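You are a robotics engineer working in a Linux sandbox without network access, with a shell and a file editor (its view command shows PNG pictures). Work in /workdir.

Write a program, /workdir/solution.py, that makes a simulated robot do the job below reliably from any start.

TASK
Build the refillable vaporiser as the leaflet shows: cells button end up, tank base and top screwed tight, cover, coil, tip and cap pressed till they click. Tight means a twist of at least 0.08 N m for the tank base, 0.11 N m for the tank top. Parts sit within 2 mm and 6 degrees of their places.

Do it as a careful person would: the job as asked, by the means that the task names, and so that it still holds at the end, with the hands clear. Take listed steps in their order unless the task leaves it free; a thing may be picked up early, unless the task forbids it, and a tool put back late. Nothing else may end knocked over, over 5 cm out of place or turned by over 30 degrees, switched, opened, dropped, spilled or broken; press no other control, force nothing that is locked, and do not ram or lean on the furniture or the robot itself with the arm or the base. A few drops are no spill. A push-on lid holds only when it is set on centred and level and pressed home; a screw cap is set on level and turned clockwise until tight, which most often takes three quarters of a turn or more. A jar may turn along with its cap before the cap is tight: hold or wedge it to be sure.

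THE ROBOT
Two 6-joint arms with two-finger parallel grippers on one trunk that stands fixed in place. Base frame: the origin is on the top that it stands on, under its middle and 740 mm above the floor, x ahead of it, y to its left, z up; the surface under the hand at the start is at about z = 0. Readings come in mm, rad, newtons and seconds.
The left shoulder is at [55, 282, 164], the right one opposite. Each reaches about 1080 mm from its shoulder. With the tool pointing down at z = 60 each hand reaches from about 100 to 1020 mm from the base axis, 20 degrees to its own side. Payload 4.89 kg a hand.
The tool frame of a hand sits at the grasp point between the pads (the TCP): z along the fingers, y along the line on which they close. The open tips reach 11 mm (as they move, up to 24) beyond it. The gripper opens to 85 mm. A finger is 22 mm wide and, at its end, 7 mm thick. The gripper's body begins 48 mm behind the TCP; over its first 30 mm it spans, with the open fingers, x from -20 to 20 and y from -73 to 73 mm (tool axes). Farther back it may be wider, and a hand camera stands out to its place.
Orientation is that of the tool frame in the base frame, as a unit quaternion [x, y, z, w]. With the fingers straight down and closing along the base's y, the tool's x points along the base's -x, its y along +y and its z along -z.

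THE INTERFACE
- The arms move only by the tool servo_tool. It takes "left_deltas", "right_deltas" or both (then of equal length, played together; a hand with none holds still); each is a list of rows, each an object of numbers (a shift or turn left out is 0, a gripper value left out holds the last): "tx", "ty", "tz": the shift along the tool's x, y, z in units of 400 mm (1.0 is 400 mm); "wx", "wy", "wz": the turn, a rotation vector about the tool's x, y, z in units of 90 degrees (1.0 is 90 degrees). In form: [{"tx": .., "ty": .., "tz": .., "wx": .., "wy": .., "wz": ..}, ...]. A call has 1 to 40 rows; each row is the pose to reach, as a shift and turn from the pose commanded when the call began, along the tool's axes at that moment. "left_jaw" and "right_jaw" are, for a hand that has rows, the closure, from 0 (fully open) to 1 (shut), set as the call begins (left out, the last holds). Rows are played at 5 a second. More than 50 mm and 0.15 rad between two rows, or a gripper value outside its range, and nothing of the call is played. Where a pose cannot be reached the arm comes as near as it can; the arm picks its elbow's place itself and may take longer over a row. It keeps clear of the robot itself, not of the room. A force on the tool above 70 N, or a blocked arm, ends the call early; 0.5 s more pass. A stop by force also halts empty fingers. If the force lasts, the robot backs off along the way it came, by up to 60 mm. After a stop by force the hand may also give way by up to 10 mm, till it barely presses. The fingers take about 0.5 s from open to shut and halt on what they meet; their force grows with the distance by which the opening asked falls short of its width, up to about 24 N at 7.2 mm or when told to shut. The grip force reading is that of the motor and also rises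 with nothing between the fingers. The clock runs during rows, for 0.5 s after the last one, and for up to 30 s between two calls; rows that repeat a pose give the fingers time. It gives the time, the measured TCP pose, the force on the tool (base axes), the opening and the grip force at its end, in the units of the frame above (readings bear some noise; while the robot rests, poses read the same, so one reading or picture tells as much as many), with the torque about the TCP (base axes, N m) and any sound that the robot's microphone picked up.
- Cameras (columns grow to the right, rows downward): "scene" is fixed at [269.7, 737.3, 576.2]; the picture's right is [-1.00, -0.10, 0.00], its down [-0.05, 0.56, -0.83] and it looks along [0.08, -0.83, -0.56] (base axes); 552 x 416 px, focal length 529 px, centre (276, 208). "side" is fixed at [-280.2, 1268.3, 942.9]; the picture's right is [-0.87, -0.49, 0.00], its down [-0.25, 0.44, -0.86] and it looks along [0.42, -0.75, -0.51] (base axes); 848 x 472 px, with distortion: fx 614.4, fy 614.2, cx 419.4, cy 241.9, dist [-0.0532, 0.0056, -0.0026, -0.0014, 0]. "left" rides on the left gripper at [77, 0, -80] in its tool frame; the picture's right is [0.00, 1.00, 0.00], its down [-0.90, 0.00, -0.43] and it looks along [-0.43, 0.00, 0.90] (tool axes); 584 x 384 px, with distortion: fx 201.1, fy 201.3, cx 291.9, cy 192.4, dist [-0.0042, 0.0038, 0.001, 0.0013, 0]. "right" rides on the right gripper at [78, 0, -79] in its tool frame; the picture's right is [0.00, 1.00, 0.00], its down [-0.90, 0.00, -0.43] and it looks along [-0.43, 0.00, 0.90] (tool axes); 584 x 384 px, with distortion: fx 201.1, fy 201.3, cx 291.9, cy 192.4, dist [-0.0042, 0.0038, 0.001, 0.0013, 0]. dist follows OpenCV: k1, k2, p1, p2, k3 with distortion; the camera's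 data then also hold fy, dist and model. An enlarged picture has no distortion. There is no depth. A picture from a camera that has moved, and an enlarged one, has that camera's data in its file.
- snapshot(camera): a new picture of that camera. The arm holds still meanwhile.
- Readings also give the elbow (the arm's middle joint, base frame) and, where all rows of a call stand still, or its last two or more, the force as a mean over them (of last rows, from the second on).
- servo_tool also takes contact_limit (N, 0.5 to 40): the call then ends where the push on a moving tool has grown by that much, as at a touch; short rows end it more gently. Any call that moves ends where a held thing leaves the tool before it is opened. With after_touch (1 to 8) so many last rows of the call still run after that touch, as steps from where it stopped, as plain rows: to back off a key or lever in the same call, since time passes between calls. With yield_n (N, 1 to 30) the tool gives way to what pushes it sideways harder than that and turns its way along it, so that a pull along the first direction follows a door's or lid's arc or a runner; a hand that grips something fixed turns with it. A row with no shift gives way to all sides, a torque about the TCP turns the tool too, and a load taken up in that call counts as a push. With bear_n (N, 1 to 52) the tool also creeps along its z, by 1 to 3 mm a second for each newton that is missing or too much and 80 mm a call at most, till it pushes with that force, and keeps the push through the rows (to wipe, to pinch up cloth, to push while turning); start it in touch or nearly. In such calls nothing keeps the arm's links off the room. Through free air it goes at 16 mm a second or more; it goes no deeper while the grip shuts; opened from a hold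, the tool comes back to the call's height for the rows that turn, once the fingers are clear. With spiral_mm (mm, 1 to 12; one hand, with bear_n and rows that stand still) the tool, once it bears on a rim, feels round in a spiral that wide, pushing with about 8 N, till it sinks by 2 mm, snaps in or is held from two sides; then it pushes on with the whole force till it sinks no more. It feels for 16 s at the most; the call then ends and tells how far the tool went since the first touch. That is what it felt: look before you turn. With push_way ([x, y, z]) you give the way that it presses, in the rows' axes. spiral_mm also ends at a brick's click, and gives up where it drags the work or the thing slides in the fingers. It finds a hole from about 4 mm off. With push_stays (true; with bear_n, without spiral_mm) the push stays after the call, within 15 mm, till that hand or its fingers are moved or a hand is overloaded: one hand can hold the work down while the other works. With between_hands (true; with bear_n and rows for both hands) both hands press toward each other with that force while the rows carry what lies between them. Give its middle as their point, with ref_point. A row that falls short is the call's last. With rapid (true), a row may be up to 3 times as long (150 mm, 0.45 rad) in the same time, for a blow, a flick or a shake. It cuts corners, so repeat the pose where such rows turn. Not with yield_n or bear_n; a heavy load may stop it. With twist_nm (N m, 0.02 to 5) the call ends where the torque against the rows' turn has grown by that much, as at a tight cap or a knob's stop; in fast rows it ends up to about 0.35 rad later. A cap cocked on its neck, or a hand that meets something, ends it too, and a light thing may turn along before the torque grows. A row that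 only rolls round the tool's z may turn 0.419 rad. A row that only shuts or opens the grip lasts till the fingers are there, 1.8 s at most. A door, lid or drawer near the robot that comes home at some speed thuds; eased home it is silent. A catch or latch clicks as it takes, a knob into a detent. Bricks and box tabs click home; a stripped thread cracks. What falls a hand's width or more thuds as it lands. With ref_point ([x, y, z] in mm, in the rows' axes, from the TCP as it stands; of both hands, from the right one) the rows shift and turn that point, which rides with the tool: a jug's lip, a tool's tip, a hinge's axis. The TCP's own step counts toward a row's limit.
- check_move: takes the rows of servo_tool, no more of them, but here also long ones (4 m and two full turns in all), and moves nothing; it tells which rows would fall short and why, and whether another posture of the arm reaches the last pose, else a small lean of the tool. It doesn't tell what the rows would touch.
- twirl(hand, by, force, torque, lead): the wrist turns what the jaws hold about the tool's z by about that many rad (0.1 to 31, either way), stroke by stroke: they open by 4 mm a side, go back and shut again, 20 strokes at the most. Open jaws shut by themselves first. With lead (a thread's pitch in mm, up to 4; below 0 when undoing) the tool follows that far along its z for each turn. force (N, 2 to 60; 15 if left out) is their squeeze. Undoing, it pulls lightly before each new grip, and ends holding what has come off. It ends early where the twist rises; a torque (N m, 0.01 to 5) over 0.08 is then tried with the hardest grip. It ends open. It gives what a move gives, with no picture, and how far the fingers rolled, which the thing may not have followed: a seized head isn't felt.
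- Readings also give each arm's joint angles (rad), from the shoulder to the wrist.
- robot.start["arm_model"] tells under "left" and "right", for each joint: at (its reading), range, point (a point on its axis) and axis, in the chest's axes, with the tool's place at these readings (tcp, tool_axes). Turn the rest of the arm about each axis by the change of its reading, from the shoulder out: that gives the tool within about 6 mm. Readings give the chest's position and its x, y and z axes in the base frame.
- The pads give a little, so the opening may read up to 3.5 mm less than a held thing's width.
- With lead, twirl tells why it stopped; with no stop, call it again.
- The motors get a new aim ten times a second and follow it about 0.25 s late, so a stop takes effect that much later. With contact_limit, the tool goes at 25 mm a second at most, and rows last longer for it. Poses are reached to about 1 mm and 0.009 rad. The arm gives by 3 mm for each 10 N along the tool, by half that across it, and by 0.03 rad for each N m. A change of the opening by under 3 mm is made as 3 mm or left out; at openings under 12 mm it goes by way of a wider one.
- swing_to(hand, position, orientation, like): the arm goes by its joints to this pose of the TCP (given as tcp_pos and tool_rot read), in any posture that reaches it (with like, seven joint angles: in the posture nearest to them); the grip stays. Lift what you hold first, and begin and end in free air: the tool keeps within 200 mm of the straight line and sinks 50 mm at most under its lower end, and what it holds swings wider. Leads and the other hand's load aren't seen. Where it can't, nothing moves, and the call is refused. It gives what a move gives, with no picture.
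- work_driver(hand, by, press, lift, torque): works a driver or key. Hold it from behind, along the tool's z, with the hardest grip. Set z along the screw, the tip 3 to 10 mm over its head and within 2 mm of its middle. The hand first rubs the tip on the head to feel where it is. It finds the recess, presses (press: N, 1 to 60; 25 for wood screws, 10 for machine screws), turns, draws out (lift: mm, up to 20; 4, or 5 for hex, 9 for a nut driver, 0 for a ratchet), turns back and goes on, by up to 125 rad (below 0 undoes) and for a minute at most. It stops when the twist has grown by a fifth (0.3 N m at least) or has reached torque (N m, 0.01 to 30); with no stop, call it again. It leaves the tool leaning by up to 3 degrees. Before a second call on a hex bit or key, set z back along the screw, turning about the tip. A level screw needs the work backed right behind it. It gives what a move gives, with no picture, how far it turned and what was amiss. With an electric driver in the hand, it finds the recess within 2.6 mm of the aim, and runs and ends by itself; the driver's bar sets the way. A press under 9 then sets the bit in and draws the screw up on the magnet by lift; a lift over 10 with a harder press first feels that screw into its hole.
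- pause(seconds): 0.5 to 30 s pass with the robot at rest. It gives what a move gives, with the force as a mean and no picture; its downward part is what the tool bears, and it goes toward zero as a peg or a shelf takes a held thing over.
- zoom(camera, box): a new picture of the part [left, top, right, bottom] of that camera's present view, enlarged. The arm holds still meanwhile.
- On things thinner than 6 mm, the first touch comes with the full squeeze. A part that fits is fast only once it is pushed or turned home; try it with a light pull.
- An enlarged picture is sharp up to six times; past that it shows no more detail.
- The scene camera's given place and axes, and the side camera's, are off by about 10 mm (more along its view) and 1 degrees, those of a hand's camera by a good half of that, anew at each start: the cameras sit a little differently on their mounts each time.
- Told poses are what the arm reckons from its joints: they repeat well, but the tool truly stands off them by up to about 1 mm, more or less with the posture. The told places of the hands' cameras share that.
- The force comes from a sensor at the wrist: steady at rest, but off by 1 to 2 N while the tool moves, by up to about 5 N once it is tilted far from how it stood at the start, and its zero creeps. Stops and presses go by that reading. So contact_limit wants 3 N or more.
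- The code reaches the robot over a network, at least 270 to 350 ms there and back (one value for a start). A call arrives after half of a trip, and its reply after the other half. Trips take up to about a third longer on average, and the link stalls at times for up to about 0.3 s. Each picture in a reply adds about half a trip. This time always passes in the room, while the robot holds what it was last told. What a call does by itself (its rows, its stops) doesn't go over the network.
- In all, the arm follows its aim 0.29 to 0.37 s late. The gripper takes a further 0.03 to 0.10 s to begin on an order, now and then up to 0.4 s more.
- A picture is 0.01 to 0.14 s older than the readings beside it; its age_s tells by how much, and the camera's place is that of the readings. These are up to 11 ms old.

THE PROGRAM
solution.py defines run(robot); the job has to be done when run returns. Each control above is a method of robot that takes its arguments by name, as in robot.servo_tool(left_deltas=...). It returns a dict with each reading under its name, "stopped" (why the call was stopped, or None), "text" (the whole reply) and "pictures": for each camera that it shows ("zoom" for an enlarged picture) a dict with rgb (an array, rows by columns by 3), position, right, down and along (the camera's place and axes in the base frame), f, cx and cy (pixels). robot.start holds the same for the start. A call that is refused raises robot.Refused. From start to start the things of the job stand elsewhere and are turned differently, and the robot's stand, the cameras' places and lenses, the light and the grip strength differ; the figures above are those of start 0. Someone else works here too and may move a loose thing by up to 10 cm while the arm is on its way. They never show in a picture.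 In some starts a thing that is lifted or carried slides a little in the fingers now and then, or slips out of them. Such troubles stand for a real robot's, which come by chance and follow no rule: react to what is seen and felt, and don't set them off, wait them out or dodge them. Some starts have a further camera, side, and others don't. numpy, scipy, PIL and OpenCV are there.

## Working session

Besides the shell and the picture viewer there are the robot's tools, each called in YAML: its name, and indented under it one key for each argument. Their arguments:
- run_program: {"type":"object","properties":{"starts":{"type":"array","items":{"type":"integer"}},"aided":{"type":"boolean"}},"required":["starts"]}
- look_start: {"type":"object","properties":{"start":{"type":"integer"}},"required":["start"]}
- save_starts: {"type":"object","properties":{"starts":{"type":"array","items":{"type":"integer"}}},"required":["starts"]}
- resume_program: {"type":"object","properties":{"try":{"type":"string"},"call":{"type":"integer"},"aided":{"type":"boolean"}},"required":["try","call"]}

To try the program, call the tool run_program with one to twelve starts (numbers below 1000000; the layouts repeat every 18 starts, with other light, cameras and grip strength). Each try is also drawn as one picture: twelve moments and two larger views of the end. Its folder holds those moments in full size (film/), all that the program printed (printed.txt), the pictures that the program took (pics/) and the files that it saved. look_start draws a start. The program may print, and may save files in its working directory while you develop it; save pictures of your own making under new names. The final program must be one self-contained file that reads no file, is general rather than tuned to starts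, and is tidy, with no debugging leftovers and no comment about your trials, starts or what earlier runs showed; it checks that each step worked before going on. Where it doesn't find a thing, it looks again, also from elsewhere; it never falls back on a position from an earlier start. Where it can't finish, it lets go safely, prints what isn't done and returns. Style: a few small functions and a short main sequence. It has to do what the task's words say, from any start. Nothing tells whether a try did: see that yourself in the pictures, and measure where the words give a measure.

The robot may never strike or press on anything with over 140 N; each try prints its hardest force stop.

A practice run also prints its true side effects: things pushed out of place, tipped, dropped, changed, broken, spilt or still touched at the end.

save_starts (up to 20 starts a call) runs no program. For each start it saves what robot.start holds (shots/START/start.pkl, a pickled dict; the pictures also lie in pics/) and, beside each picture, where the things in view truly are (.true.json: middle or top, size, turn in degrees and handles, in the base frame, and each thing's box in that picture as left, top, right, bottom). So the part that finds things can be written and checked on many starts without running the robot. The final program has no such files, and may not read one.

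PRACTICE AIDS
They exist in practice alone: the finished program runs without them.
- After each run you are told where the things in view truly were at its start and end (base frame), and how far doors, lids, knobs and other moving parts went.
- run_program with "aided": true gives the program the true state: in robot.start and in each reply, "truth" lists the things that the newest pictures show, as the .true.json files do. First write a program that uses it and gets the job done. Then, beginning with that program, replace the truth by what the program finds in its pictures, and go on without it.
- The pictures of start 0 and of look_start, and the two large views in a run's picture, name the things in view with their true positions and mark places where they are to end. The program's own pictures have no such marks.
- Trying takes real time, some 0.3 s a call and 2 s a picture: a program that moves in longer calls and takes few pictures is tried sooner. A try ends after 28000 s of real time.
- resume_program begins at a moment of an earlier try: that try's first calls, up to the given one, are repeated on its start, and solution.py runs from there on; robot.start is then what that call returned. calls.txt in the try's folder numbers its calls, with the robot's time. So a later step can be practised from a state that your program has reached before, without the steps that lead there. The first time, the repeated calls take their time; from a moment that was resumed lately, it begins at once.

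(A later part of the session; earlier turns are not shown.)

```bash
cd /workdir && cat src/70_looking.py src/80_skills.py
```

```text
# ------------------------------------------------------------- looking about

STATIONS = [(330, 370, -60, -10), (400, 240, -90, 0), (260, 150, -90, -20), (200, -10, 0, -20), (350, -210, 50, -20),
            (400, -220, -175, 0), (310, -70, -175, -20)]        # x, y, yaw and pitch of the tool over the bench
SEARCH_ORDER = ("body", "first cell", "second cell", "seal ring", "air ring", "dust cap", "coil", "drip tip", "cover",
                "tank top", "tank base", "tube")                # the most striking first


def survey(hand):
    """Pictures of the whole bench, each time from a little elsewhere."""
    chance, views = np.random.default_rng(hand.bench.surveys), []
    scatter = chance.uniform(-1, 1, (len(STATIONS), 4)) * (35, 35, 25, 0)
    for x, y, yaw, pitch in STATIONS + scatter * (hand.bench.surveys > 0):
        try:
            hand.travel(pose((x, y, 250), heading(yaw * DEG, pitch * DEG)), 85)
        except Setback:
            continue
        views += [hand.zoom(vec(*corner), .5) for corner in itertools.product((0, .5), repeat=2)]
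    hand.bench.surveys += 1
    if len(views) < 12:
        hand.bench.clutter = np.zeros((0, 3))       # a chart that bars the way everywhere can't be right
        raise Setback("too little of the bench can be seen")
    return views


def tune_camera(hand, views, ring):
    """Calibrates the hand's camera on a ring, which it looks at from all round."""
    hand.bench.tint = table_tint(views)
    chart_room(hand.bench, views)
    spots = likely_spots(hand.bench, views, ring, ring.colour)[:4]
    if not len(spots):
        raise Setback(f"the {ring.name} is not to be seen")
    spot = max(spots, key=lambda spot: sum(identify([view], ring, [spot], 20)[0][1] for view in views))
    spot, chosen, close = carry(calibrate(hand, views, ring, spot)[0], ring.middle), [], []
    for pitch, slant, distance in ((0, 0, LOOKING_DISTANCE), (0, .5, LOOKING_DISTANCE), (0, 0, 320), (.35, .45, 230)):
        poses = [hand.viewpoint(spot, heading(yaw, pitch), distance, slant) for yaw in circle(18)]
        free = [T for T, gap in zip(poses, hand.room(poses, 85)) if gap > 15]
        chosen += free[len(chosen) // 3::len(free) // 3 + 1][:3]
    for T in sorted(chosen, key=lambda T: joints_for(T, hand.side)[5]):
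        hand.travel(T)
        close.append(hand.picture(spot[None], 50))
    if calibrate(hand, views + close, ring, spot)[1] < 7:
        raise Setback("the pictures don't agree on how the camera sits")
    hand.tuned = True
    return close


def locate(bench, views, part):
    """The pose, clear of the other parts, at which the views show a part best, or None."""
    signs = {"body": {"red": 3, "dark": 3}, "tube": {"glass": 10, "sheen": 6}}.get(part.name, {part.colour: 24})
    spots = np.vstack([likely_spots(bench, views, part, colour)[:count] for colour, count in signs.items()])
    for T, rating in identify(views, part, spots, 8 + part.size / 2):
        if rating > .06 and distance_to(bench.parts, carry(T, part.middle)) > 4:
            return T
    return None


def find_parts(hand):
    """Looks the whole bench over for the body and the loose parts, and charts everything else."""
    bench = hand.bench
    loose = sorted((part for part in bench.parts if not part.laid), key=lambda part: SEARCH_ORDER.index(part.name))
    bench.level = max(80, bench.parts[0].height + 10)
    views = survey(hand)
    for part in loose:
        part.upset = hand.tuned
    close = [] if hand.tuned else tune_camera(hand, views, next(part for part in loose if part.colour == "orange"))
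    chart_room(bench, views)
    for part in bench.parts:
        part.place = None
    for part in loose:
        part.place = locate(bench, views, part)
        for view in views if part is bench.parts[0] and part.place is not None else ():
            view.screen(np.insert(carry(part.place, thinned(part.skin, 700)), 3, 1, axis=1))
    chart_clutter(bench, views + close)
    bench.level, bench.in_doubt, bench.parts[0].measured = 0, False, False


def measure(views, part, point):
    """The pose of a part that close views show near a point, or None."""
    found = [(0.015, None)]
    for T, rating in identify(views, part, [point], 13)[:8]:
        if rating > .05:
            free_turn = .1 * (not part.round or T[2, 2] ** 2 < .99)
            fitted, borne = fit(views, part, T, vec(3, 3, 1.5, 0, 0, free_turn))
            found.append((borne ** 2 * rating, shifted(fitted, (T - fitted)[2, 3] * Z)))
    return max(found, key=lambda pair: pair[0])[1]


def inspect(hand, part, yaw):
    """Measures from close by where a part is and how it rests."""
    hand.bench.rebuild([part])
    point, views = carry(part.place, part.middle), []
    for T in lookouts(hand, carry(part.place, part.middle * (1 + (part.height > 70))), yaw):
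        hand.travel(T, LOOKING_OPENING)
        views.append(hand.picture(point[None], part.size + 14))
    part.place = measure(views, part, point)
    if part.place is None:
        part.mistaken.append(point)
        raise Setback(f"the {part.name} is not where it was seen")
    part.brought = False


def still_there(hand, part):
    """Whether a new picture shows a part where it was measured: by its edges alone, or by a search round about."""
    view = hand.picture(part.outposts(part.place), 12)
    is_body = part is hand.bench.parts[0]
    T, borne = fit([view], part, part.place, vec(2, 2, 0, 0, 0, 0), view.camera)
    if borne < .42:
        T, rating = search([view], part, part.place, 8, by_colour=not is_body, axes=view.camera[:3, :2].T)
        if rating < (.35 if is_body else .05):
            return False
    return norm((T - part.place)[:3, 3]) < 3


def seen_off(hand, part, T):
    """How far from a pose a new picture shows a part's colours; endless where it doesn't show them."""
    view = hand.picture(part.outposts(T), 12)
    found, rating = search([view], part, T, 8, axes=view.camera[:3, :2].T)
    return norm((found - T)[:3, 3]) if rating > .1 else np.inf


def drift(hand, part, T):
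    """By how much a new picture shows a standing part aside from a pose, or under it, where it clearly does."""
    view = hand.picture(part.outposts(T), 18)
    guesses = [T] + [search([view], part, shifted(T, z * Z), 13, by_colour=False)[0] for z in (-4, -2, 0)]
    found, borne = max((fit([view], part, guess, vec(1, 1, 1.5, 0, 0, 0), lowest=4) for guess in guesses),
                       key=lambda pair: pair[1])
    shift = (found - T)[:3, 3] * (borne > .55)
    return vec(*shift[:2] * (norm(shift[:2]) > 2.5), min(shift[2] + 1, 0))


def sight_seat(hand, body, part):
    """Measures the body's top from over a part's seat. Returns the tool's pose at that seat."""
    seat = seat_pose(hand, body, part)
    hand.travel(overlooking(hand, seat), None if hand.grasp else LOOKING_OPENING)
    view = hand.picture(carry(body.place, vec((-30, 0, 70), (STACK, 0, body.height))), 25)
    T = search([view], body, body.place, 5, .06, by_colour=False)[0]
    T, borne = fit([view], body, T, vec(3, 3, 0, 0, 0, .05), lowest=55)
    T, top_borne = fit([view], body, T, vec(2, 2, 0, 0, 0, .002), lowest=body.height - 22)
    if max(borne, top_borne) < .42:
        body.place = None
        raise Setback("the body is not where it was")
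    seat, body.place = T @ inv(body.place) @ seat, T
    return seat


def sight_hold(hand, part, hold):
    """How a part near the given pose in the tool's frame seems to sit there. It can only have sunk and swung."""
    T, hinge, pivot = hand.tool @ hold, hand.tool[:3, 1], carry(inv(hold), (fingertip(hand.opening) - 6) * Z)
    view = hand.picture(part.outposts(T), 10)
    poses = np.array([shifted(turned(T, swing * hinge, carry(T, pivot)), -drop * Z)
                      for drop in np.arange(-2, 10, .5) for swing in np.linspace(-.15, .15, 9)])
    sunk = poses[Sight(view, part, T).rate_edges(poses, 1).argmax()]
    frame = pose(axes=turn((yaw_of(hinge) - np.pi / 2) * Z))
    near, far = (fit([view], part, guess, vec(.1, 1, 1.5, 0, .02, 0), frame, pivot=pivot) for guess in (T, sunk))
    return inv(hand.tool) @ (far[0] if far[1] > 1.25 * near[1] else near[0])


# ------------------------------------------------------------------ handling

def holding(hand, width):
    return hand.grip_force > .45 and width - 7 < hand.opening < width + 2.5


def take(hand, grasp):
    part = grasp.part
    above = raised_over(grasp.tool, grasp.opening, part.top())
    hand.travel(above, grasp.opening)
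    in_place = still_there(hand, part)
    if in_place:
        hand.line(grasp.tool, 6, contact_limit=5)
        in_place = still_there(hand, part)
    hold, part.place = inv(hand.tool) @ part.place, None
    if not in_place:
        raise Setback(f"the {part.name} has moved")
    if norm((hold - grasp.hold)[:3, 3]) > (3 if grasp.for_building else 4.5):
        part.balked.append(grasp.tool)
        raise Setback(f"the fingers met something on their way to the {part.name}")
    seeming = sight_hold(hand, part, hold)
    hand.jaws(grasp.width - part.squeeze)
    if not holding(hand, grasp.width):
        hand.jaws(grasp.opening)
        part.balked.append(grasp.tool)
        raise Setback(f"the fingers missed the {part.name}")
    grasp.bias = inv(seeming) @ hold
    grasp.hold = shifted(hold, (grasp.hold - hold)[1, 3] * Y)
    hand.grasp = grasp
    if part.post:
        hand.rise(10)
    hand.line(above, 10)
    if not holding(hand, grasp.width):
        raise Setback(f"the {part.name} has slipped out")


def check_hold(hand):
    """Takes up how the held part has slid in the fingers, and returns by how much."""
    grasp = hand.grasp
    if not holding(hand, grasp.width):
        raise Setback(f"the {grasp.part.name} has slipped out")
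    if grasp.squashed:
        return 0
    hold = sight_hold(hand, grasp.part, grasp.hold @ inv(grasp.bias)) @ grasp.bias
    hold = shifted(hold, (grasp.hold - hold)[1, 3] * Y)
    slide = norm(grasp.part.outposts(hold) - grasp.part.outposts(grasp.hold), axis=1).max()
    if slide > 1.2:
        grasp.hold = hold
    return slide


def let_go(hand):
    hand.jaws(hand.grasp.opening)
    hand.grasp = None


def put_down(hand):
    """Sets the held part on a free spot of the bench, or else back where it was."""
    grasp, part = hand.grasp, hand.grasp.part
    hand.bench.rebuild()
    hand.planning_since = time.process_time()
    for goal in itertools.chain(itertools.islice(landings(hand, grasp), 0, 9, 2), [grasp.landing]):
        if goal is not None and hand.route(joints_for(shifted(goal, 30 * Z), hand.side), hand.opening) is not None:
            break
    else:
        goal = grasp.tool
        part.balked.append(goal)
    hand.travel(shifted(goal, 30 * Z))
    check_hold(hand)
    goal = shifted(goal, -part.outposts(goal @ grasp.hold)[:, 2].min() * Z)
    if not hand.line(shifted(goal, 7 * Z), 4, contact_limit=4)["stopped"]:
        hand.line(shifted(goal, -6 * Z), 1, contact_limit=3)
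    T = hand.tool @ grasp.hold
    part.place = part.resting(carry(T, part.middle), T[:3, :3])
    part.landings.append(T[:3, 3])
    let_go(hand)
    hand.line(raised_over(hand.tool, grasp.opening, part.top()), 10)


def drag(hand, part, start, shift):
    """Bears on a part with shut fingertips and draws it along, step by step."""
    hand.travel(raised_over(start, 0, part.top()), 0)
    hand.line(shifted(start, -4 * Z), 2.5, contact_limit=4)
    for _ in range(5):
        hand.servo([hand.aim] * 6, bear_n=6)
        if hand.line(shifted(hand.aim, shift / 5), 2, contact_limit=12)["stopped"]:
            break
    hand.rise(40)
    part.place, part.balked = None, []


def slip_in(hand, part, goal, offsets):
    """Lowers the held part toward its seat, at one offset after the other till it enters."""
    def excess():
        return hand.tool[2, 3] - goal[2, 3]
    for offset in offsets:
        aside = goal @ pose((*offset, 0))
        hand.line(shifted(aside, excess() * Z))
        if not hand.line(shifted(aside, -3.5 * Z), 2.5, contact_limit=4)["stopped"]:
            return False
        if excess() > 2:
            hand.servo([hand.aim] * 8, bear_n=6)
            hand.relax()
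        if not holding(hand, part.width):
            return False
        if excess() < part.slack:
            return True
        hand.rise(3)
    return False


def lay(hand, body, part, seat):
    """Brings the held part onto its seat."""
    ring = [(np.cos(a), np.sin(a)) for a in circle(6)]
    headroom, part.brought = (body.height - part.seat[2] + 14) * Z, True
    for offsets in (vec((0, 0), *ring) * 1.1, vec((0, 0), *ring)[:, ::-1] * 2):
        hand.travel(shifted(seat, headroom))
        if not still_there(hand, body):
            body.measured = False
            raise Setback("the body has moved")
        if check_hold(hand) > 4:
            raise Setback(f"the {part.name} has slid in the fingers")
        hold = hand.grasp.hold
        axes = seat[:3, :3] @ turn(np.cross(Z, hold[:3, 2]))
        goal, hand.clicked = pose(carry(body.place, part.seat) - axes @ hold[:3, 3], axes), False
        if hand.grasp.squashed:         # it gets round again, and drops, once it is let go
            hand.line(shifted(goal, headroom - 13 * Z), 4)
            let_go(hand)
        elif part.rim:                  # it would tip in the fingers at the rim, so it is let go there
            hand.line(shifted(goal, part.rim * Z), 3)
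        if part.rim or slip_in(hand, part, goal, offsets):
            part.laid = True
            return
        hand.line(shifted(seat, headroom), 10)
        seat = sight_seat(hand, body, part)
    raise Setback(f"the {part.name} doesn't go onto its seat")


def crosswise(hand, body, part):
    """The tool's axes as they are and, for a ring, turned by as much of a right angle as there is room for."""
    hand.bench.rebuild([body, part])
    angle = np.clip(max(free_roll(hand, hand.tool), key=abs), -np.pi / 2, np.pi / 2)
    return [hand.aim[:3, :3] @ turn(by * Z) for by in (0, angle)[:1 + (part.tamp > 0)]]


def centre(hand, body, part, seat):
    """Nudges a ring that hangs over its seat to the middle, from four sides."""
    for axes in crosswise(hand, body, part):
        hand.line(pose(seat[:3, 3] + 3 * Z, axes), 4, contact_limit=4)
        hand.jaws(part.width + .7)
        hand.jaws(part.width + 1.5 * LEEWAY)


def press(hand, part, home):
    """Presses down with the fingertips, till the part clicks if it is one that does. Returns whether it is home."""
    above = shifted(home, (part.slack + 8) * Z)
    hand.line(above, 15)
    touched = hand.line(shifted(home, -4 * Z), 2, contact_limit=4)["stopped"]
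    part.laid = part.brought = bool(touched) and hand.tool[2, 3] > home[2, 3] - 2.2
    for force in ((12, 20, 30, 40, 50) if part.clicks else (10, 20) if part.rim else (9,)) * part.laid:
        hand.servo([hand.aim] * 8, bear_n=force)
        if hand.clicked:
            break
    hand.relax()
    is_home = part.laid and hand.tool[2, 3] - home[2, 3] < 2 and (hand.clicked or not part.clicks)
    hand.line(above, 15)
    return is_home


def tamp(hand, body, part):
    """Presses a part home. One that may hang aslant on a rim is pressed over that from two sides, and looked at."""
    home = carry(body.place, part.seat + ((part.rim or part.height) + fingertip(part.tamp)) * Z)
    hand.line(pose(home + (part.slack + 8) * Z, hand.aim[:3, :3]), 15)
    hand.jaws(part.tamp)
    needed, results = 1 + (part.rim > 0), []
    for aside, axes in itertools.product((0, 1.2, -1.2), crosswise(hand, body, part)):
        results.append(press(hand, part, pose(home + aside * axes[:, 1], axes)))
        if (is_home := sum(results[-needed:]) == needed) or not part.laid:
            break
    hand.rise(25)
    if is_home and part.rim:
        miss = seen_off(hand, part, body.place @ pose(part.seat))
        is_home, part.laid = miss < 4.5, miss < np.inf
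    if not is_home:
        raise Setback(f"the {part.name} is not {'home' if part.laid else 'on its seat'}")


def grip_again(hand, part):
    hand.jaws(part.width - part.squeeze)
    if not holding(hand, part.width):
        hand.jaws(part.width + LEEWAY)
        part.laid = part.brought = False
        raise Setback(f"the {part.name} is not on its seat")


def ease_off(hand, part):
    """Opens the jaws round a screw part, and brings them where they grip it best: both may shift as the hold ends."""
    hand.relax()
    goal = hand.tool
    if hand.grasp is not None:
        goal = goal @ hand.grasp.hold @ pose(part.gripped_at(), hand.grasp.hold[:3, :3].T)
    hand.jaws(ROLLING_OPENING)
    hand.grasp = None
    goal = shifted(goal, drift(hand, part, pose(goal[:3, 3] - part.gripped_at())))
    goal = shifted(goal, max((part.seat + part.gripped_at())[2] - goal[2, 3], 0) * Z)
    for _ in range(3):
        hand.line(goal)
        if abs(hand.tool - goal)[2, 3] < .8:
            break


def tighten(hand, part):
    """Turns on in small steps, bearing down so that the body stays. Returns whether the twist was reached."""
    hand.pause()
    idle = hand.torque[2]
    grip_again(hand, part)
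    for step in range(12):
        hand.roll(.07, .1, bear_n=13 + step)
        if tight := hand.torque[2] - idle > part.twist:
            break
    ease_off(hand, part)
    return tight


def screw(hand, body, part):
    """Screws a part down, stroke by stroke, and tightens it."""
    hand.bench.rebuild([body, part])
    for _ in range(24):
        back, ahead = free_roll(hand, hand.tool)
        if hand.grasp is None:
            hand.roll(back, .4)
            ahead -= back
            grip_again(hand, part)
        firm = hand.roll(ahead, .2 if hand.grasp is None else .14, bear_n=9, twist_nm=.07)["stopped"]
        ease_off(hand, part)
        if firm:
            back, ahead = free_roll(hand, hand.tool)
            hand.roll(min(max(ahead - 1, back), 0), .4)
            if tighten(hand, part):
                body.place = shifted(body.place, (hand.tool[:3, 3] - carry(body.place, part.seat)) * (1, 1, 0))
                return
    raise Setback(f"the {part.name} doesn't get tight")


def fasten(hand, body, part):
    """Makes a part fast that lies on its seat, and counts it to the body from then on."""
    if hand.grasp is None:
        seat = sight_seat(hand, body, part)
        opening = part.width + 1.5 * LEEWAY
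        hand.travel(raised_over(seat, opening, part.seat[2] + part.height + part.slack), opening)
        if part.twist:
            hand.line(shifted(seat, 3 * Z), 4, contact_limit=4)
        elif part.tamp:
            centre(hand, body, part, seat)
    elif not part.twist:
        let_go(hand)
    if part.twist:
        body.measured = False
        screw(hand, body, part)
    tamp(hand, body, part)
    body.absorb(part)
    hand.bench.parts.remove(part)
```

```bash
cd /workdir && cat src/90_main.py; cat dev/tail.py; cat dev/tail_drop2.py; cat dev/tail_walk4.py; cat dev/build.sh dev/ed.py dev/rs.py dev/chk.py
```

```text
# ------------------------------------------------------------- the sequence

def fetch(hand, part):
    """Takes a part. Returns whether it is held as it is built in; if not, it has been moved to where that is easier."""
    grasp = choose_grasp(hand, part, checked=False)
    inspect(hand, part, yaw_of(-grasp.tool[:3, 0]) if grasp else 0)
    grasp = choose_grasp(hand, part)
    if part is not hand.bench.parts[0] and (grasp is None or len(part.balked) > 1) and (way := choose_drag(hand, part)):
        drag(hand, part, *way)
        return False
    if grasp is None:
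        part.place, part.balked = None, []
        raise Setback(f"there is no way to take the {part.name}")
    take(hand, grasp)
    if not grasp.for_building:
        put_down(hand)
    return grasp.for_building


def make_room(hand):
    """Lifts both hands, and stretches the other arm upward."""
    for each in (hand, hand.other):
        each.line(shifted(each.tool, max(360 - each.tool[2, 3], 0) * Z))
    hand.bench.rebuild()
    hand.bench.admit(np.vstack([hand.spheres(), hand.other.spheres()]))
    if hand.other.route(PARKED, 85) is None:
        hand.swing(ASIDE)
    hand.other.swing(PARKED)


def advance(hand, body, part):
    """Takes the next step toward having a part built in."""
    hand.bench.rebuild([body])
    if abs(hand.other.joints - PARKED).max() > .3:
        make_room(hand)
    elif hand.bench.in_doubt or body.place is None or part.place is None and not part.laid:
        find_parts(hand)
        part.laid |= part.brought and (part.place is None or bool(part.mistaken))
    elif not body.measured:
        inspect(hand, body, yaw_of(body.place[:3, 0]))
        body.measured = True
    elif part.laid:
        fasten(hand, body, part)
    elif not workable(hand, body.place, 0 if body.height > 77 else 4):
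        body.measured = False
        fetch(hand, body)
    else:
        seat = sight_seat(hand, body, part)
        if fetch(hand, part):
            lay(hand, body, part, seat)
            fasten(hand, body, part)


def recover(hand, body):
    """Gets the hand empty and clear of the work. What has slipped out over its seat may lie there."""
    if (grasp := hand.grasp) is not None and (grasp.part.laid or not holding(hand, grasp.width)):
        if grasp.for_building and body.place is not None:
            grasp.part.laid |= norm((hand.tool @ grasp.hold)[:2, 3] - carry(body.place, grasp.part.seat)[:2]) < 5
        let_go(hand)
    if hand.tool[2, 3] < 220 and joints_for(shifted(hand.tool, 40 * Z), hand.side) is not None:
        hand.rise(40)
    if hand.grasp is not None:
        put_down(hand)


def build_in(hand, body, part):
    """Works at a part till it is in and fast. Returns whether it is."""
    hand.wariness, troubled, last_setback = 0, False, None
    for _ in range(MOST_STEPS):
        try:
            if troubled:
                recover(hand, body)
            troubled = False
            advance(hand, body, part)
        except (Setback, hand.robot.Refused) as setback:
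            print(f"Setback: {setback}")
            hand.bench.in_doubt |= str(setback) == last_setback
            troubled, last_setback = True, str(setback)
        if part not in hand.bench.parts:
            return True
    return False


def withdraw(hand, body):
    """Leaves the work; what the hand can't take anywhere else, it sets down on the spot."""
    try:
        recover(hand, body)
    except (Setback, hand.robot.Refused):
        if hand.grasp is not None:
            hand.line(shifted(hand.tool, -hand.tool[2, 3] * Z), 4, contact_limit=4)
            let_go(hand)
            hand.rise(60)


def run(robot):
    body, *parts = make_kit()
    bench = Bench([body, *parts])
    hand, other = Hand(robot, "left", bench), Hand(robot, "right", bench)
    hand.other, other.other = other, hand
    for part in parts:
        if not build_in(hand, body, part):
            break
    withdraw(hand, body)
    left = [part.name for part in parts if part in bench.parts]
    print("Not done: " + ", ".join(left) if left else "The vaporiser is built.")


# ======================= dev logging
import pickle, time, functools, traceback
np.set_printoptions(precision=2, suppress=True, linewidth=200)
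LOG = open('log.txt', 'w'); META = []; KEPT = [0]; STATE = {}
def log(*a): print(*a, file=LOG, flush=True)
_print = print
def print(*a, **k):
    _print(*a, **k)
    if 'file' not in k: log('PRINT', *a)
def keep(name, view, items=()):
    im = view.rgb[:, :, ::-1].copy()
    for pieces, T in items:
        for q in view.trace(pieces, inv(view.camera) @ T)[1]:
            x, y = np.round(q).astype(int)
            if 0 <= x < im.shape[1] and 0 <= y < im.shape[0]: im[y, x] = (255, 0, 255)
    cv2.imwrite(f'k{KEPT[0]:03d}_{name}_{view.n}.jpg'.replace(' ', '_'), im, [1, 90]); KEPT[0] += 1
    return KEPT[0] - 1
def extra(reply):
    return ' | '.join(l for l in reply['text'].split('\n') if not re.match(r'^(t:|left_|right_|chest|head pan|(left|right) joints allow|truth)', l))
class Logged:
    def __init__(s, robot): s.r = robot; s.start = robot.start; s.Refused = robot.Refused; s.n = 0; s.truth = {}; s.h = 'left'; s.note(robot.start)
    def note(s, r):
        for t in r.get('truth') or []: s.truth.setdefault(t['name'], []).append((s.n, t))
    def __getattr__(s, name):
        def call(**k):
            try: r = getattr(s.r, name)(**k)
            except s.Refused as e: log('   REFUSED', name, e); raise
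            s.n += 1; s.note(r)
            if name in ('zoom', 'snapshot'): return r
            if name == 'check_move': log(f'   #{s.n} check_move', r['text'][:150].replace('\n', ' ')); return r
            h = k.get('hand') or ('left' if 'left_deltas' in k else 'right' if 'right_deltas' in k else s.h); s.h = h
            opts = ' '.join(f"{a.split('_')[-1] if a.endswith('jaw') else a.split('_')[0]}={85 * (1 - b) if a.endswith('jaw') else b:.3g}" for a, b in k.items() if not a.endswith('deltas') and not isinstance(b, str))
            f = lambda v: ' '.join(f'{x:g}' for x in v)
            log(f"   #{s.n} t{r['t']:.0f} {h[0]}{len(k.get(h + '_deltas', []))} {opts} p {f(r[h + '_tcp_pos'])} F {f(r[h + '_contact_force'])} Tz {r[h + '_torque'][2]} w {r[h + '_gripper_width']} {r[h + '_gripper_force']} {re.sub(r'[(].*?[)]: |the force on the tool |; the commanded pose[^|]*', '', extra(r).replace("hand out of reach, approached as far as the arm can", "SHORT"))[:130]}")
            return r
        return call
_vi = View.__init__
def _view_init(s, picture, hand):
    _vi(s, picture, hand); s.n = hand.robot.n
    META.append(dict(n=s.n, f=s.focal, cx=s.centre[0] + .5, cy=s.centre[1] + .5, tool=s.tool, opening=s.opening, joints=hand.joints, other=hand.other.joints))
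View.__init__ = _view_init
def brief(T): return 'None' if T is None else f"{T[:3, 3].round(1)} yaw {np.degrees(yaw_of(T[:3, 0])):.1f} z{T[:3, 2].round(3).tolist()}"
TN = {'body': 'vaporiser body', 'first cell': 'battery cell', 'second cell': 'battery cell', 'cover': 'cell cover', 'coil': 'heating coil', 'tube': 'tank tube'}
def versus(part, T):
    seen = STATE['robot'].truth.get(TN.get(part.name, part.name))
    if not seen or T is None: return ''
    c = carry(T, part.middle if part.name != 'body' else 38 * Z); n = seen[-1][0]
    t = min((t for m, t in seen if m == n), key=lambda t: norm(vec(*t['centre']) - c))
    return f"(vs truth@{n} {(c - t['centre']).round(1)} tilt {t.get('tilt')} yaw {t.get('yaw')})"
def wrap(name, after=None):
    f = globals()[name]
    @functools.wraps(f)
    def g(*a, **k):
        STATE['in'] = STATE.get('in', []) + [name]; t0 = time.process_time()
        if after is None: log(name.upper(), *[x.name for x in a if isinstance(x, Part)], f'cpu {t0:.0f}')
        try: r = f(*a, **k)
        finally: STATE['in'] = STATE['in'][:-1]
        if after: after(r, *a, **k)
        return r
    globals()[name] = g
def _identify(r, views, part, spots, reach):
    if STATE['in'][-1] in ('measure', 'find_parts'): log(f'  identify {part.name} {r[0][1]:.2f}', brief(r[0][0]), versus(part, r[0][0])); META.append(dict(identify=STATE['in'][-1], part=part.name, built=len(part.pieces), views=[v.n for v in views], spots=spots, result=r[0], truth=STATE['robot'].truth.get(TN.get(part.name, part.name), [])[-2:]))
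def _fit(r, views, part, guess, leeway, *a, **k):
    where = STATE['in'][-1]
    if where == 'measure': STATE.setdefault('fits', []).append(r)
    elif where != 'calibrate':
        ks = [keep(where + '_' + part.name, v, [(part.pieces, r[0])]) for v in views]
        d = r[0] @ pose(part.middle) - guess @ pose(part.middle)
        if where == 'sight_hold': d = inv(views[0].tool) @ d
        log(f'  fit k{ks} {where} {part.name} borne {r[1]:.2f} moved {d[:3, 3].round(2)} {np.degrees(norm(rotation_vector(r[0][:3, :3] @ guess[:3, :3].T))):.1f}deg ->', brief(r[0]), versus(part, r[0]))
        META.append(dict(fit=where, part=part.name, built=len(part.pieces), views=[v.n for v in views], guess=guess, result=r[0], borne=r[1], mount=views[0].hand.mount))
def _measure(T, views, part, point):
    fits = STATE.pop('fits', []); ks = [keep('inspect_' + part.name, v, [(part.pieces, T)] * (T is not None)) for v in views]
    log(f'  measure k{ks} {part.name}', ' '.join(f'{np.degrees(np.arccos(np.clip(S[2, 2], -1, 1))):.0f}:{b:.2f}' for S, b in fits), brief(T), versus(part, T))
wrap('measure', _measure); wrap('identify', _identify); wrap('fit', _fit)
wrap('search', lambda r, views, part, *a, **k: STATE['in'][-1] != 'identify' and log(f"  search {STATE['in'][-1]} {part.name} {r[1]:.2f} off {(r[0] - a[0])[:3, 3].round(1)} n {views[0].n}"))
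wrap('calibrate', lambda r, hand, *a: log('  calibrate', brief(r[0]), r[1], 'mount', hand.mount[:3, 3]))
wrap('check_hold', lambda r, hand: log(f'  slide {r:.1f}'))
wrap('choose_drag', lambda r, *a: log('  drag plan', r and (r[0][:3, 3].round(1), r[0][:3, 2].round(2), r[0][:3, 0].round(2), r[1].round(1))))
wrap('choose_grasp', lambda g, *a, **k: log('  grasp None') if g is None else log(f'  grasp building={g.for_building} pitch {np.degrees(np.arcsin(-g.tool[2, 0])):.0f}>{g.pitch / DEG:.0f} w {g.width:.1f} at {g.tool[:3, 3].round(1)} yaw {np.degrees(yaw_of(g.tool[:3, 1])) - 90:.0f}'))
for name in DEV_WRAPPED: wrap(name)
_run = run
def run(robot):
    STATE['robot'] = robot = Logged(robot)
    try: _run(robot)
    except Exception: log(traceback.format_exc()); raise
    finally: pickle.dump(META, open('meta.pkl', 'wb')); log('END cpu', time.process_time())

MOST_STEPS = 16
_servo = Hand.servo; DROPS = []
def servo(hand, poses, opening=None, **options):
    if 'chance' not in STATE: STATE['chance'] = np.random.default_rng(int(np.sum(hand.robot.start['pictures']['left']['rgb'], dtype=np.int64)))
    g = hand.grasp
    if g is not None and g.part.name != 'body' and not options and len(poses) > 7 and STATE['in'] and STATE['in'][-1] in ('lay', 'put_down') \
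            and norm((poses[-1] - hand.tool)[:2, 3]) > 60 and len(DROPS) < 6 and DROPS.count(g.part.name) < 1 and STATE['chance'].uniform() < .33:
        DROPS.append(g.part.name)
        k = int(STATE['chance'].integers(4, min(len(poses) - 2, 12)))
        _servo(hand, poses[:k - 2])
        _servo(hand, poses[k - 2:k + 1], g.opening)
        log('PRINT DROP', g.part.name, hand.tool[:3, 3])
        raise Setback(f'TEST dropped the {g.part.name}')
    return _servo(hand, poses, opening, **options)
Hand.servo = servo

def _run(robot):
    body, *parts = make_kit(); bench = Bench([body, parts[8]]); bench.level = 0; bench.board_edge[:] = 520
    robot.start["pictures"] = {n: dict(rgb=np.zeros((384,584,3)), f=201.1, cx=292, cy=192) for n in ("left", "right")}
    hand, other = Hand(robot, "left", bench), Hand(robot, "right", bench); hand.other, other.other = other, hand
    hand.mount = np.array([[0.001337173158120736, -0.9024858840633518, -0.430717356318892, 74.65467815778028], [0.999995648439217, 7.41379469699134e-05, 0.002949170424830073, -8.45132407524373], [-0.002629652177584466, -0.4307194255776665, 0.9024820559764443, -81.34602088769859], [0.0, 0.0, 0.0, 1.0]])
    for p in parts[:8]: body.absorb(p)
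    body.place = pose((369, 110.7, 0), turn(64.4 * DEG * Z)); part = parts[8]
    hand.aim = hand.tool @ pose(3.7 * Z); STATE['in'] = ['x']
    ease_off(hand, part); screw(hand, body, part)
#!/bin/bash
# dev/build.sh [final]
cd /workdir
if [ "$1" = final ]; then cat src/*.py > solution.py; else
(cat src/*.py; echo; echo "DEV_WRAPPED = [n for n in 'find_parts tune_camera inspect sight_seat still_there seen_off drift sight_hold take drag put_down lay slip_in tamp screw tighten fasten recover make_room'.split() if n in globals()]"; cat dev/tail.py) > solution.py; fi
python -c "import ast;ast.parse(open('solution.py').read())" && wc -l solution.py
def sub(f,a,b):
    f='/workdir/src/'+f; s=open(f).read(); assert s.count(a)==1,(f,s.count(a),a); open(f,'w').write(s.replace(a,b))
def func(f,name,new):
    import re
    f='/workdir/src/'+f; s=open(f).read()
    m=re.search(r'^def '+name+r'\(.*?(?=\n\n\n|\Z)',s,re.S|re.M); assert m,name
    open(f,'w').write(s[:m.start()]+new.strip('\n')+s[m.end():]+('' if s[m.end():] else '\n'))
# offline replay of a survey: python3 dev/rs.py RUN FROM TO BUILT [part to plan for]
exec(open('/workdir/dev/lib.py').read())
run,lo,hi,upto=sys.argv[1],*map(int,sys.argv[2:5])
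b,L,V,fits=loadrun(run); views=[V[n] for n in V.ns if lo<n<hi and V[n].opening>80]; print(len(views))
b.parts=[built(upto)]+make_kit()[1+upto:]; L.tuned=True; L.opening=85
survey=lambda hand: views
_id=identify
def identify(v,p,s,r):
    out=_id(v,p,s,r); print(' ',p.name,[(round(float(x),2),carry(T,p.middle).round().tolist(),round(np.degrees(np.arccos(np.clip(T[2,2],-1,1))))) for T,x in out[:2] if T is not None]); return out
t=time.process_time(); find_parts(L); print('cpu',time.process_time()-t)
L.tool=L.aim=pose((300,0,250),heading(0)); L.joints=joints_for(L.tool,1)
for name in sys.argv[5:]:
    p=next(p for p in b.parts if p.name==name); t=time.process_time(); g=choose_grasp(L,p,False)
    print(name,'grasp',g and (g.for_building,g.tool[:3,3].round(),round(np.degrees(np.arcsin(-g.tool[2,0]))),round(g.pitch/DEG),g.width,round(g.gain,2)),time.process_time()-t)
    r=choose_drag(L,p); print(' drag',r and (r[0][:3,3].round(1),r[0][:3,2].round(2),r[0][:3,0].round(2),r[1].round(1)),time.process_time()-t)
import sys,re,glob
for d in sorted(sum((glob.glob(f'/workdir/runs/{a}*') for a in sys.argv[1:]),[])):
    L=open(d+'/log.txt').read().split('\n'); out=[]; mode=None
    for i,l in enumerate(L):
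        if l.startswith('TIGHTEN'):
            tz=[]; idle=None
            for m in L[i+1:]:
                if not m.startswith('   #'): break
                t=float(re.search(r'Tz (\S+)',m).group(1))
                if 'seconds' in m: idle=t
                elif 'bear=' in m: tz.append(t-idle)
                elif tz: break
            out.append(f"{l.split()[2]}:{len(tz)}:"+','.join(f'{x*100:.0f}' for x in tz[-4:]))
        if 'heard' in l and 'snap' in l: out.append('snap'+(re.search(r'bear=(\d+)',l).group(1) if 'bear=' in l else '?'))
        elif 'heard' in l: out.append(re.search(r'heard: (\w+)',l).group(1))
        if 'search seen_off' in l: out.append('seal '+l.split('ring ')[1].split(' n')[0].replace(' off',''))
    print(d.split('/')[-1],re.sub(r' +',' ',' '.join(out)))
```

```bash
cd /workdir && cat dev/lib.py; grep -h "measure k.*dust cap" runs/05[89]*/log.txt runs/060*/log.txt | cut -c1-220 | tail -30
```

```text
import glob,pickle,sys
exec(''.join(open(f).read() for f in sorted(glob.glob('/workdir/src/*.py'))))
np.set_printoptions(precision=2, suppress=True, linewidth=200)
class FakeHand:
    def __init__(s,d): s.tool,s.mount,s.opening,s.name=d['tool'],d['mount'],d['opening'],d['hand']
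def load(run):
    P=pickle.load(open(f'/workdir/runs/{run}/pics.pkl','rb')); V={}
    for k,d in P.items():
        v=View(d,FakeHand(d)); v.items=d.get('items'); v.key=k; V[int(k.split('_')[0])]=v
    return V
def overlay(view,items,scale=2):
    im=cv2.resize(view.rgb[:,:,::-1],None,fx=scale,fy=scale,interpolation=cv2.INTER_CUBIC)
    for pieces,T in items:
        for q in view.trace(pieces,inv(view.camera)@T)[1]:
            cv2.circle(im,tuple(np.round((q+.5)*scale-.5).astype(int).tolist()),1,(255,0,255),-1)
    return im
def profile(views,T,rmax,z0,z1,res=.1):
    """edge energy of circles (r,z) about T's axis: geometric mean over views"""
    rs=np.arange(0,rmax,res); zs=np.arange(z0,z1,res); a=circle(90); out=[]
    for v in views:
        m=np.zeros((len(zs),len(rs)))
        for i,z in enumerate(zs):
            P=np.stack([rs[:,None]*np.cos(a),rs[:,None]*np.sin(a),np.full((len(rs),len(a)),z)],-1)
            px=v.project(carry(T,P)); n=unit(np.roll(px,-1,1)-np.roll(px,1,1))[...,::-1]*(1,-1)
            g=norm(v.colours(px+n*.7,1.0)-v.colours(px-n*.7,1.0),axis=-1); t=norm(v.colours(px+n[...,::-1]*(.7,-.7),1.0)-v.colours(px-n[...,::-1]*(.7,-.7),1.0),axis=-1)
            m[i]=(np.maximum(g-2*t,0)/(g+4)*v.shows(px)).mean(1)
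        out.append(m)
    m=np.mean(out,0)
    pk=(m==ndimage.maximum_filter(m,7))&(m>.08)
    L=sorted([(round(zs[i],1),round(rs[j],1),round(m[i,j],2)) for i,j in zip(*np.nonzero(pk)) if rs[j]>1.5],key=lambda t:-t[2])[:24]
    return m,sorted(L)
class R0:
    start={'text':'','pictures':{n:dict(rgb=np.zeros((384,584,3)),f=201.1,cx=292,cy=192) for n in('left','right')}}
for n in('left','right'):
    R0.start.update({n+'_tcp_pos':[400,0,300],n+'_tool_rot':[0,1,0,0],n+'_contact_force':[0,0,0],n+'_torque':[0,0,0],n+'_gripper_width':85,n+'_gripper_force':0})
def fake():
    b=Bench(make_kit()); b.rebuild(); L,R=Hand(R0,'left',b),Hand(R0,'right',b); L.other,R.other=R,L; L.joints=ASIDE; R.joints=PARKED; return b,L,R
import json
RUNS=sorted(glob.glob('/workdir/runs/019_*')+glob.glob('/workdir/runs/020_*'))
def dataset(k):
    b,L,R=fake(); R.joints=ASIDE; run=RUNS[k]; P=pickle.load(open(run+'/pics.pkl','rb')); out={}
    for key,d in P.items():
        L.tool=d['tool']; L.opening=d['opening']; L.joints=joints_for(L.tool,1,False)
        v=View(d,L); v.key=key; out.setdefault(key.split('_')[1].split()[0],[]).append(v)
    T={}
    for t in json.load(open(run+'/truth.json')):
        if not any(norm(vec(*t['centre'])-u['centre'])<4 for u in T.get(t['name'],[])): T.setdefault(t['name'],[]).append(t)
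    return b,L,R,out,T
TRUTH_NAME = {'body': 'vaporiser body', 'first cell': 'battery cell', 'second cell': 'battery cell', 'cover': 'cell cover', 'coil': 'heating coil', 'tube': 'tank tube'}
def truth_of(T,p): return T[TRUTH_NAME.get(p.name,p.name)][-1 if p.name=='second cell' else 0]
def scene(k):
    b,L,R=fake(); d=pickle.load(open(f'/workdir/dev/scene{k}.pkl','rb')); b.parts=make_kit(); vars(b).update(d['bench']); b.level=0; L.mount=d['mount']
    for p in b.parts: p.place=d['places'][p.name]
    return b,L,R
def loadrun(name):
    d=glob.glob(f'/workdir/runs/{name}*')[0]; M=pickle.load(open(d+'/meta.pkl','rb')); b,L,R=fake(); V={}
    fits=[m for m in M if 'fit' in m]; L.mount=fits[0]['mount'] if fits else NOMINAL_MOUNT
    files=sorted(glob.glob(d+'/pics/*_zoom.png'),key=lambda f:int(f.split('/')[-1].split('_')[0]))
    class Lazy(dict):
        def __missing__(s,n):
            m=metas[n]; L.tool,L.opening,L.joints,R.joints=m['tool'],m['opening'],m['joints'],m['other']
            v=View(dict(m,rgb=cv2.imread(files[V.ns.index(n)])[:,:,::-1]),L); v.n=n; s[n]=v; return v
    metas={m['n']:m for m in M if 'n' in m}; V=Lazy(); V.ns=sorted(metas)
    assert len(files)==len(V.ns),(len(files),len(V.ns))
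    b.tint=table_tint([V[n] for n in V.ns[:20]])
    return b,L,V,fits
def built(upto):
    body,*parts=make_kit()
    for p in parts[:upto]: body.absorb(p)
    return body
def part_named(n): return next(p for p in make_kit() if p.name==n)
  measure k[182, 183] dust cap 0:0.72 180:0.38 90:0.26 90:0.21 90:0.28 90:0.19 90:0.25 90:0.22 [232.4 -21.7   0. ] yaw 0.0 z[0.0, 0.0, 1.0] (vs truth@505 [-0.6  0.3  0. ] tilt 0 yaw 60.0)
  measure k[217, 218] dust cap 0:0.89 180:0.38 90:0.20 90:0.24 90:0.20 90:0.21 90:0.20 90:0.18 [ 274.  -237.2    0. ] yaw 0.0 z[0.0, 0.0, 1.0] (vs truth@631 [-0.  -0.2  0. ] tilt 0 yaw 28.0)
  measure k[240, 241] dust cap 0:0.88 180:0.50 90:0.25 90:0.22 90:0.23 90:0.20 90:0.19 90:0.21 [ 165.8 -227.9    0. ] yaw 0.0 z[0.0, 0.0, 1.0] (vs truth@745 [-0.2  0.1  0. ] tilt 0 yaw 143.0)
  measure k[212, 213] dust cap 0:0.89 180:0.45 90:0.29 90:0.26 90:0.28 90:0.24 90:0.24 90:0.23 [ 270.1 -455.5    0. ] yaw 0.0 z[0.0, 0.0, 1.0] (vs truth@592 [ 0.1 -0.5  0. ] tilt 0 yaw 74.0)
  measure k[222, 223] dust cap 0:0.90 180:0.38 90:0.26 90:0.23 90:0.27 90:0.27 90:0.21 90:0.22 [319.8 -59.6   0. ] yaw 0.0 z[0.0, 0.0, 1.0] (vs truth@612 [-0.2 -0.6  0. ] tilt 0 yaw 27.0)
  measure k[232, 233] dust cap 0:0.86 180:0.36 90:0.23 90:0.22 90:0.23 90:0.25 90:0.23 90:0.22 [ 136.7 -164.6    0. ] yaw 0.0 z[0.0, 0.0, 1.0] (vs truth@634 [-0.3 -0.6  0. ] tilt 0 yaw 20.0)
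  measure k[229, 230] dust cap 0:0.87 180:0.34 90:0.23 90:0.21 90:0.23 90:0.23 90:0.21 90:0.21 [ 429.9 -267.8    0. ] yaw 0.0 z[0.0, 0.0, 1.0] (vs truth@667 [-0.1  0.2  0. ] tilt 0 yaw -16.0)
  measure k[239, 240] dust cap 0:0.88 180:0.33 90:0.24 90:0.21 90:0.22 90:0.19 90:0.19 90:0.18 [280.6 -39.7   0. ] yaw 0.0 z[0.0, 0.0, 1.0] (vs truth@687 [0.6 0.3 0. ] tilt 0 yaw -16.0)
  measure k[258, 259] dust cap 0:0.91 180:0.31 90:0.26 90:0.19 90:0.20 90:0.24 90:0.19 90:0.24 [ 134.1 -241.6    0. ] yaw 0.0 z[0.0, 0.0, 1.0] (vs truth@735 [ 0.1 -0.6  0. ] tilt 0 yaw -64.0)
  measure k[212, 213] dust cap 0:0.87 180:0.36 90:0.22 90:0.24 90:0.23 90:0.22 90:0.22 90:0.23 [ 423.5 -186.3    0. ] yaw 0.0 z[0.0, 0.0, 1.0] (vs truth@605 [-0.5 -0.3  0. ] tilt 0 yaw 96.0)
  measure k[222, 223] dust cap 0:0.84 180:0.40 90:0.25 90:0.25 90:0.19 90:0.23 90:0.22 90:0.18 [309.6 -71.7   0. ] yaw 0.0 z[0.0, 0.0, 1.0] (vs truth@580 [-0.4  0.3  0. ] tilt 0 yaw -146.0)
  measure k[254, 255] dust cap 0:0.85 180:0.55 90:0.24 90:0.26 90:0.24 90:0.26 90:0.21 90:0.20 [ 134.1 -240.7    0. ] yaw 0.0 z[0.0, 0.0, 1.0] (vs truth@737 [0.1 0.3 0. ] tilt 0 yaw -64.0)
  measure k[232, 233] dust cap 0:0.66 180:0.35 90:0.19 90:0.20 90:0.20 90:0.25 90:0.17 90:0.22 [ 423.9 -185.4    0. ] yaw 0.0 z[0.0, 0.0, 1.0] (vs truth@652 [-0.1  0.6  0. ] tilt 0 yaw 96.0)
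  measure k[192, 193] dust cap 0:0.89 180:0.53 90:0.23 90:0.23 90:0.23 90:0.22 90:0.22 90:0.24 [ -28.5 -207.2    0. ] yaw 0.0 z[0.0, 0.0, 1.0] (vs truth@524 [-0.5 -0.2  0. ] tilt 0 yaw -95.0)
  measure k[189, 190] dust cap 0:0.90 180:0.40 90:0.25 90:0.28 90:0.25 90:0.24 90:0.24 90:0.28 [ 274.  -237.2    0. ] yaw 0.0 z[0.0, 0.0, 1.0] (vs truth@572 [ 0.  -0.2  0. ] tilt 0 yaw 28.0)
  measure k[202, 203] dust cap 0:0.93 180:0.47 90:0.23 90:0.22 90:0.20 90:0.20 90:0.25 90:0.19 [ 269.6 -456.1    0. ] yaw 0.0 z[0.0, 0.0, 1.0] (vs truth@542 [-0.4 -1.1  0. ] tilt 0 yaw 74.0)
  measure k[212, 213] dust cap 0:0.86 180:0.52 90:0.21 90:0.23 90:0.23 90:0.21 90:0.20 90:0.22 [300.3 -80.3   0. ] yaw 0.0 z[0.0, 0.0, 1.0] (vs truth@562 [-0.7 -0.3  0. ] tilt 0 yaw 27.0)
  measure k[260, 261] dust cap 0:0.92 180:0.39 90:0.26 90:0.29 90:0.27 90:0.26 90:0.30 90:0.24 [232.9 -21.7   0. ] yaw 0.0 z[0.0, 0.0, 1.0] (vs truth@941 [-0.1  0.3  0. ] tilt 0 yaw 60.0)
  measure k[256, 257] dust cap 0:0.84 180:0.33 90:0.19 90:0.23 90:0.20 90:0.20 90:0.21 90:0.24 [269.2 -71.    0. ] yaw 0.0 z[0.0, 0.0, 1.0] (vs truth@863 [ 0.2 -0.   0. ] tilt 0 yaw -162.0)
  measure k[266, 267] dust cap 0:0.67 180:0.70 90:0.27 90:0.29 90:0.29 90:0.28 90:0.25 90:0.22 [ 261.8 -106.4    0. ] yaw 0.0 z[0.0, 0.0, 1.0] (vs truth@920 [0.8 0.6 0. ] tilt 180 yaw 78.0)
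  measure k[276, 277] dust cap 0:0.67 180:0.72 90:0.29 90:0.22 90:0.24 90:0.29 90:0.27 90:0.29 [234.1 -85.6   0. ] yaw 0.0 z[0.0, 0.0, 1.0] (vs truth@976 [-0.9  0.4  0. ] tilt 180 yaw 127.0)
  measure k[232, 233] dust cap 0:0.87 180:0.36 90:0.29 90:0.27 90:0.26 90:0.24 90:0.22 90:0.23 [ 424.2 -184.8    0. ] yaw 0.0 z[0.0, 0.0, 1.0] (vs truth@724 [0.2 1.2 0. ] tilt 0 yaw 96.0)
  measure k[254, 255] dust cap 0:0.91 180:0.38 90:0.28 90:0.26 90:0.24 90:0.24 90:0.21 90:0.22 [130.8  57.4   0. ] yaw 0.0 z[0.0, 0.0, 1.0] (vs truth@760 [-0.2  0.4  0. ] tilt 0 yaw -89.0)
```

```bash
cd /workdir && grep -n "PRINT" runs/060_start127/log.txt | head -40; grep -n "dust cap" runs/060_start127/log.txt | cut -c1-230 | head -30
```

```text
93:PRINT Setback: the first cell has slipped out
141:PRINT DROP second cell [406.8  96.9 214.6]
142:PRINT Setback: TEST dropped the second cell
299:PRINT DROP tank base [ 416.  -191.1  195.3]
300:PRINT Setback: TEST dropped the tank base
485:PRINT DROP air ring [384.6 118.7 174.5]
486:PRINT Setback: TEST dropped the air ring
511:PRINT Setback: the air ring is not on its seat
613:PRINT DROP coil [226.2 118.8  55.5]
614:PRINT Setback: TEST dropped the coil
1069:PRINT Setback: the drip tip has moved
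1201:PRINT Setback: the left arm fell short: stopped in row 5 (left hand): the held thing left the tool; the commanded pose is now the measured one
1249:PRINT DROP dust cap [294.7 -69.8 236.4]
1250:PRINT Setback: TEST dropped the dust cap
1339:PRINT Setback: the dust cap is not home
1380:PRINT Setback: the dust cap is not home
1436:PRINT Setback: the dust cap is not home
1491:PRINT Setback: the dust cap is not home
1509:PRINT Not done: dust cap
34:  identify dust cap 0.46 [268.8 -69.8   0. ] yaw 0.0 z[0.0, 0.0, 1.0] (vs truth@63 [-0.2  1.2  0. ] tilt 0 yaw -162.0)
158:  identify dust cap 0.51 [268.3 -70.2   0. ] yaw 0.0 z[0.0, 0.0, 1.0] (vs truth@159 [-0.7  0.8  0. ] tilt 0 yaw -162.0)
315:  identify dust cap 0.64 [268.8 -70.5   0. ] yaw 0.0 z[0.0, 0.0, 1.0] (vs truth@278 [-0.2  0.5  0. ] tilt 0 yaw -162.0)
525:  identify dust cap 0.55 [268.8 -70.2   0. ] yaw 0.0 z[0.0, 0.0, 1.0] (vs truth@423 [-0.2  0.8  0. ] tilt 0 yaw -162.0)
628:  identify dust cap 0.54 [269.  -70.8   0. ] yaw 0.0 z[0.0, 0.0, 1.0] (vs truth@509 [-0.   0.2  0. ] tilt 0 yaw -162.0)
1081:  identify dust cap 0.60 [269.  -70.5   0. ] yaw 0.0 z[0.0, 0.0, 1.0] (vs truth@802 [-0.   0.5  0. ] tilt 0 yaw -162.0)
1174:SIGHT_SEAT body dust cap cpu 410
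1180:INSPECT dust cap cpu 411
1183:  identify dust cap 0.46 [269.  -70.8   0. ] yaw 0.0 z[0.0, 0.0, 1.0] (vs truth@863 [-0.   0.2  0. ] tilt 0 yaw -162.0)
1184:  measure k[256, 257] dust cap 0:0.84 180:0.33 90:0.19 90:0.23 90:0.20 90:0.20 90:0.21 90:0.24 [269.2 -71.    0. ] yaw 0.0 z[0.0, 0.0, 1.0] (vs truth@863 [ 0.2 -0.   0. ] tilt 0 yaw -162.0)
1189:STILL_THERE dust cap cpu 414
1190:  fit k[258] still_there dust cap borne 0.68 moved [-0.62  0.37 -0.31] 0.0deg -> [268.6 -70.7  -0.3] yaw -0.0 z[-0.0, -0.0, 1.0] (vs truth@866 [-0.4  0.3 -0.3] tilt 0 yaw -162.0)
1192:STILL_THERE dust cap cpu 414
1193:  fit k[259] still_there dust cap borne 0.71 moved [-0.6   0.97 -0.54] 0.0deg -> [268.6 -70.1  -0.5] yaw -0.0 z[-0.0, -0.0, 1.0] (vs truth@868 [-0.4  0.9 -0.5] tilt 0 yaw -162.0)
1194:SIGHT_HOLD dust cap cpu 414
1195:  fit k[260] sight_hold dust cap borne 0.85 moved [0.06 0.01 2.13] 0.1deg -> [269.2 -71.   -2.1] yaw 0.0 z[-0.001, 0.002, 1.0] (vs truth@869 [ 0.2  0.  -2.1] tilt 0 yaw -162.0)
1196:  fit k[261] sight_hold dust cap borne 0.86 moved [ 0.05  0.01 -0.36] 0.1deg -> [269.2 -71.   -2.1] yaw 0.0 z[-0.001, 0.002, 1.0] (vs truth@869 [ 0.2  0.  -2.1] tilt 0 yaw -162.0)
1199:LAY body dust cap cpu 414
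1214:  identify dust cap 0.62 [ 261.2 -106.2    0. ] yaw 0.0 z[0.0, 0.0, 1.0] (vs truth@909 [0.2 0.8 0. ] tilt 180 yaw 78.0)
1221:SIGHT_SEAT body dust cap cpu 444
1227:INSPECT dust cap cpu 446
1230:  identify dust cap 0.54 [ 261.8 -106.4    0. ] yaw 0.0 z[0.0, 0.0, 1.0] (vs truth@920 [0.8 0.6 0. ] tilt 180 yaw 78.0)
1231:  measure k[266, 267] dust cap 0:0.67 180:0.70 90:0.27 90:0.29 90:0.29 90:0.28 90:0.25 90:0.22 [ 261.8 -106.4    0. ] yaw 0.0 z[0.0, 0.0, 1.0] (vs truth@920 [0.8 0.6 0. ] tilt 180 yaw 78.0)
1236:STILL_THERE dust cap cpu 449
1237:  fit k[268] still_there dust cap borne 0.72 moved [-0.05  0.02 -0.01] 0.0deg -> [ 261.8 -106.3   -0. ] yaw -0.0 z[0.0, 0.0, 1.0] (vs truth@923 [ 0.8  0.7 -0. ] tilt 180 yaw 78.0)
1239:STILL_THERE dust cap cpu 449
1240:  fit k[269] still_there dust cap borne 0.72 moved [-0.36  0.1  -0.09] 0.0deg -> [ 261.4 -106.3   -0.1] yaw -0.0 z[0.0, 0.0, 1.0] (vs truth@925 [ 0.4  0.7 -0.1] tilt 180 yaw 78.0)
1241:SIGHT_HOLD dust cap cpu 449
1242:  fit k[270] sight_hold dust cap borne 0.70 moved [-0.07  0.33  0.49] 0.1deg -> [ 261.6 -106.1   -0.5] yaw -0.0 z[-0.002, -0.002, 1.0] (vs truth@926 [ 0.6  0.9 -0.5] tilt 180 yaw 78.0)
1243:  fit k[271] sight_hold dust cap borne 0.69 moved [-0.07  0.33 -0.01] 0.1deg -> [ 261.6 -106.1   -0.5] yaw -0.0 z[-0.002, -0.002, 1.0] (vs truth@926 [ 0.6  0.9 -0.5] tilt 180 yaw 78.0)
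```

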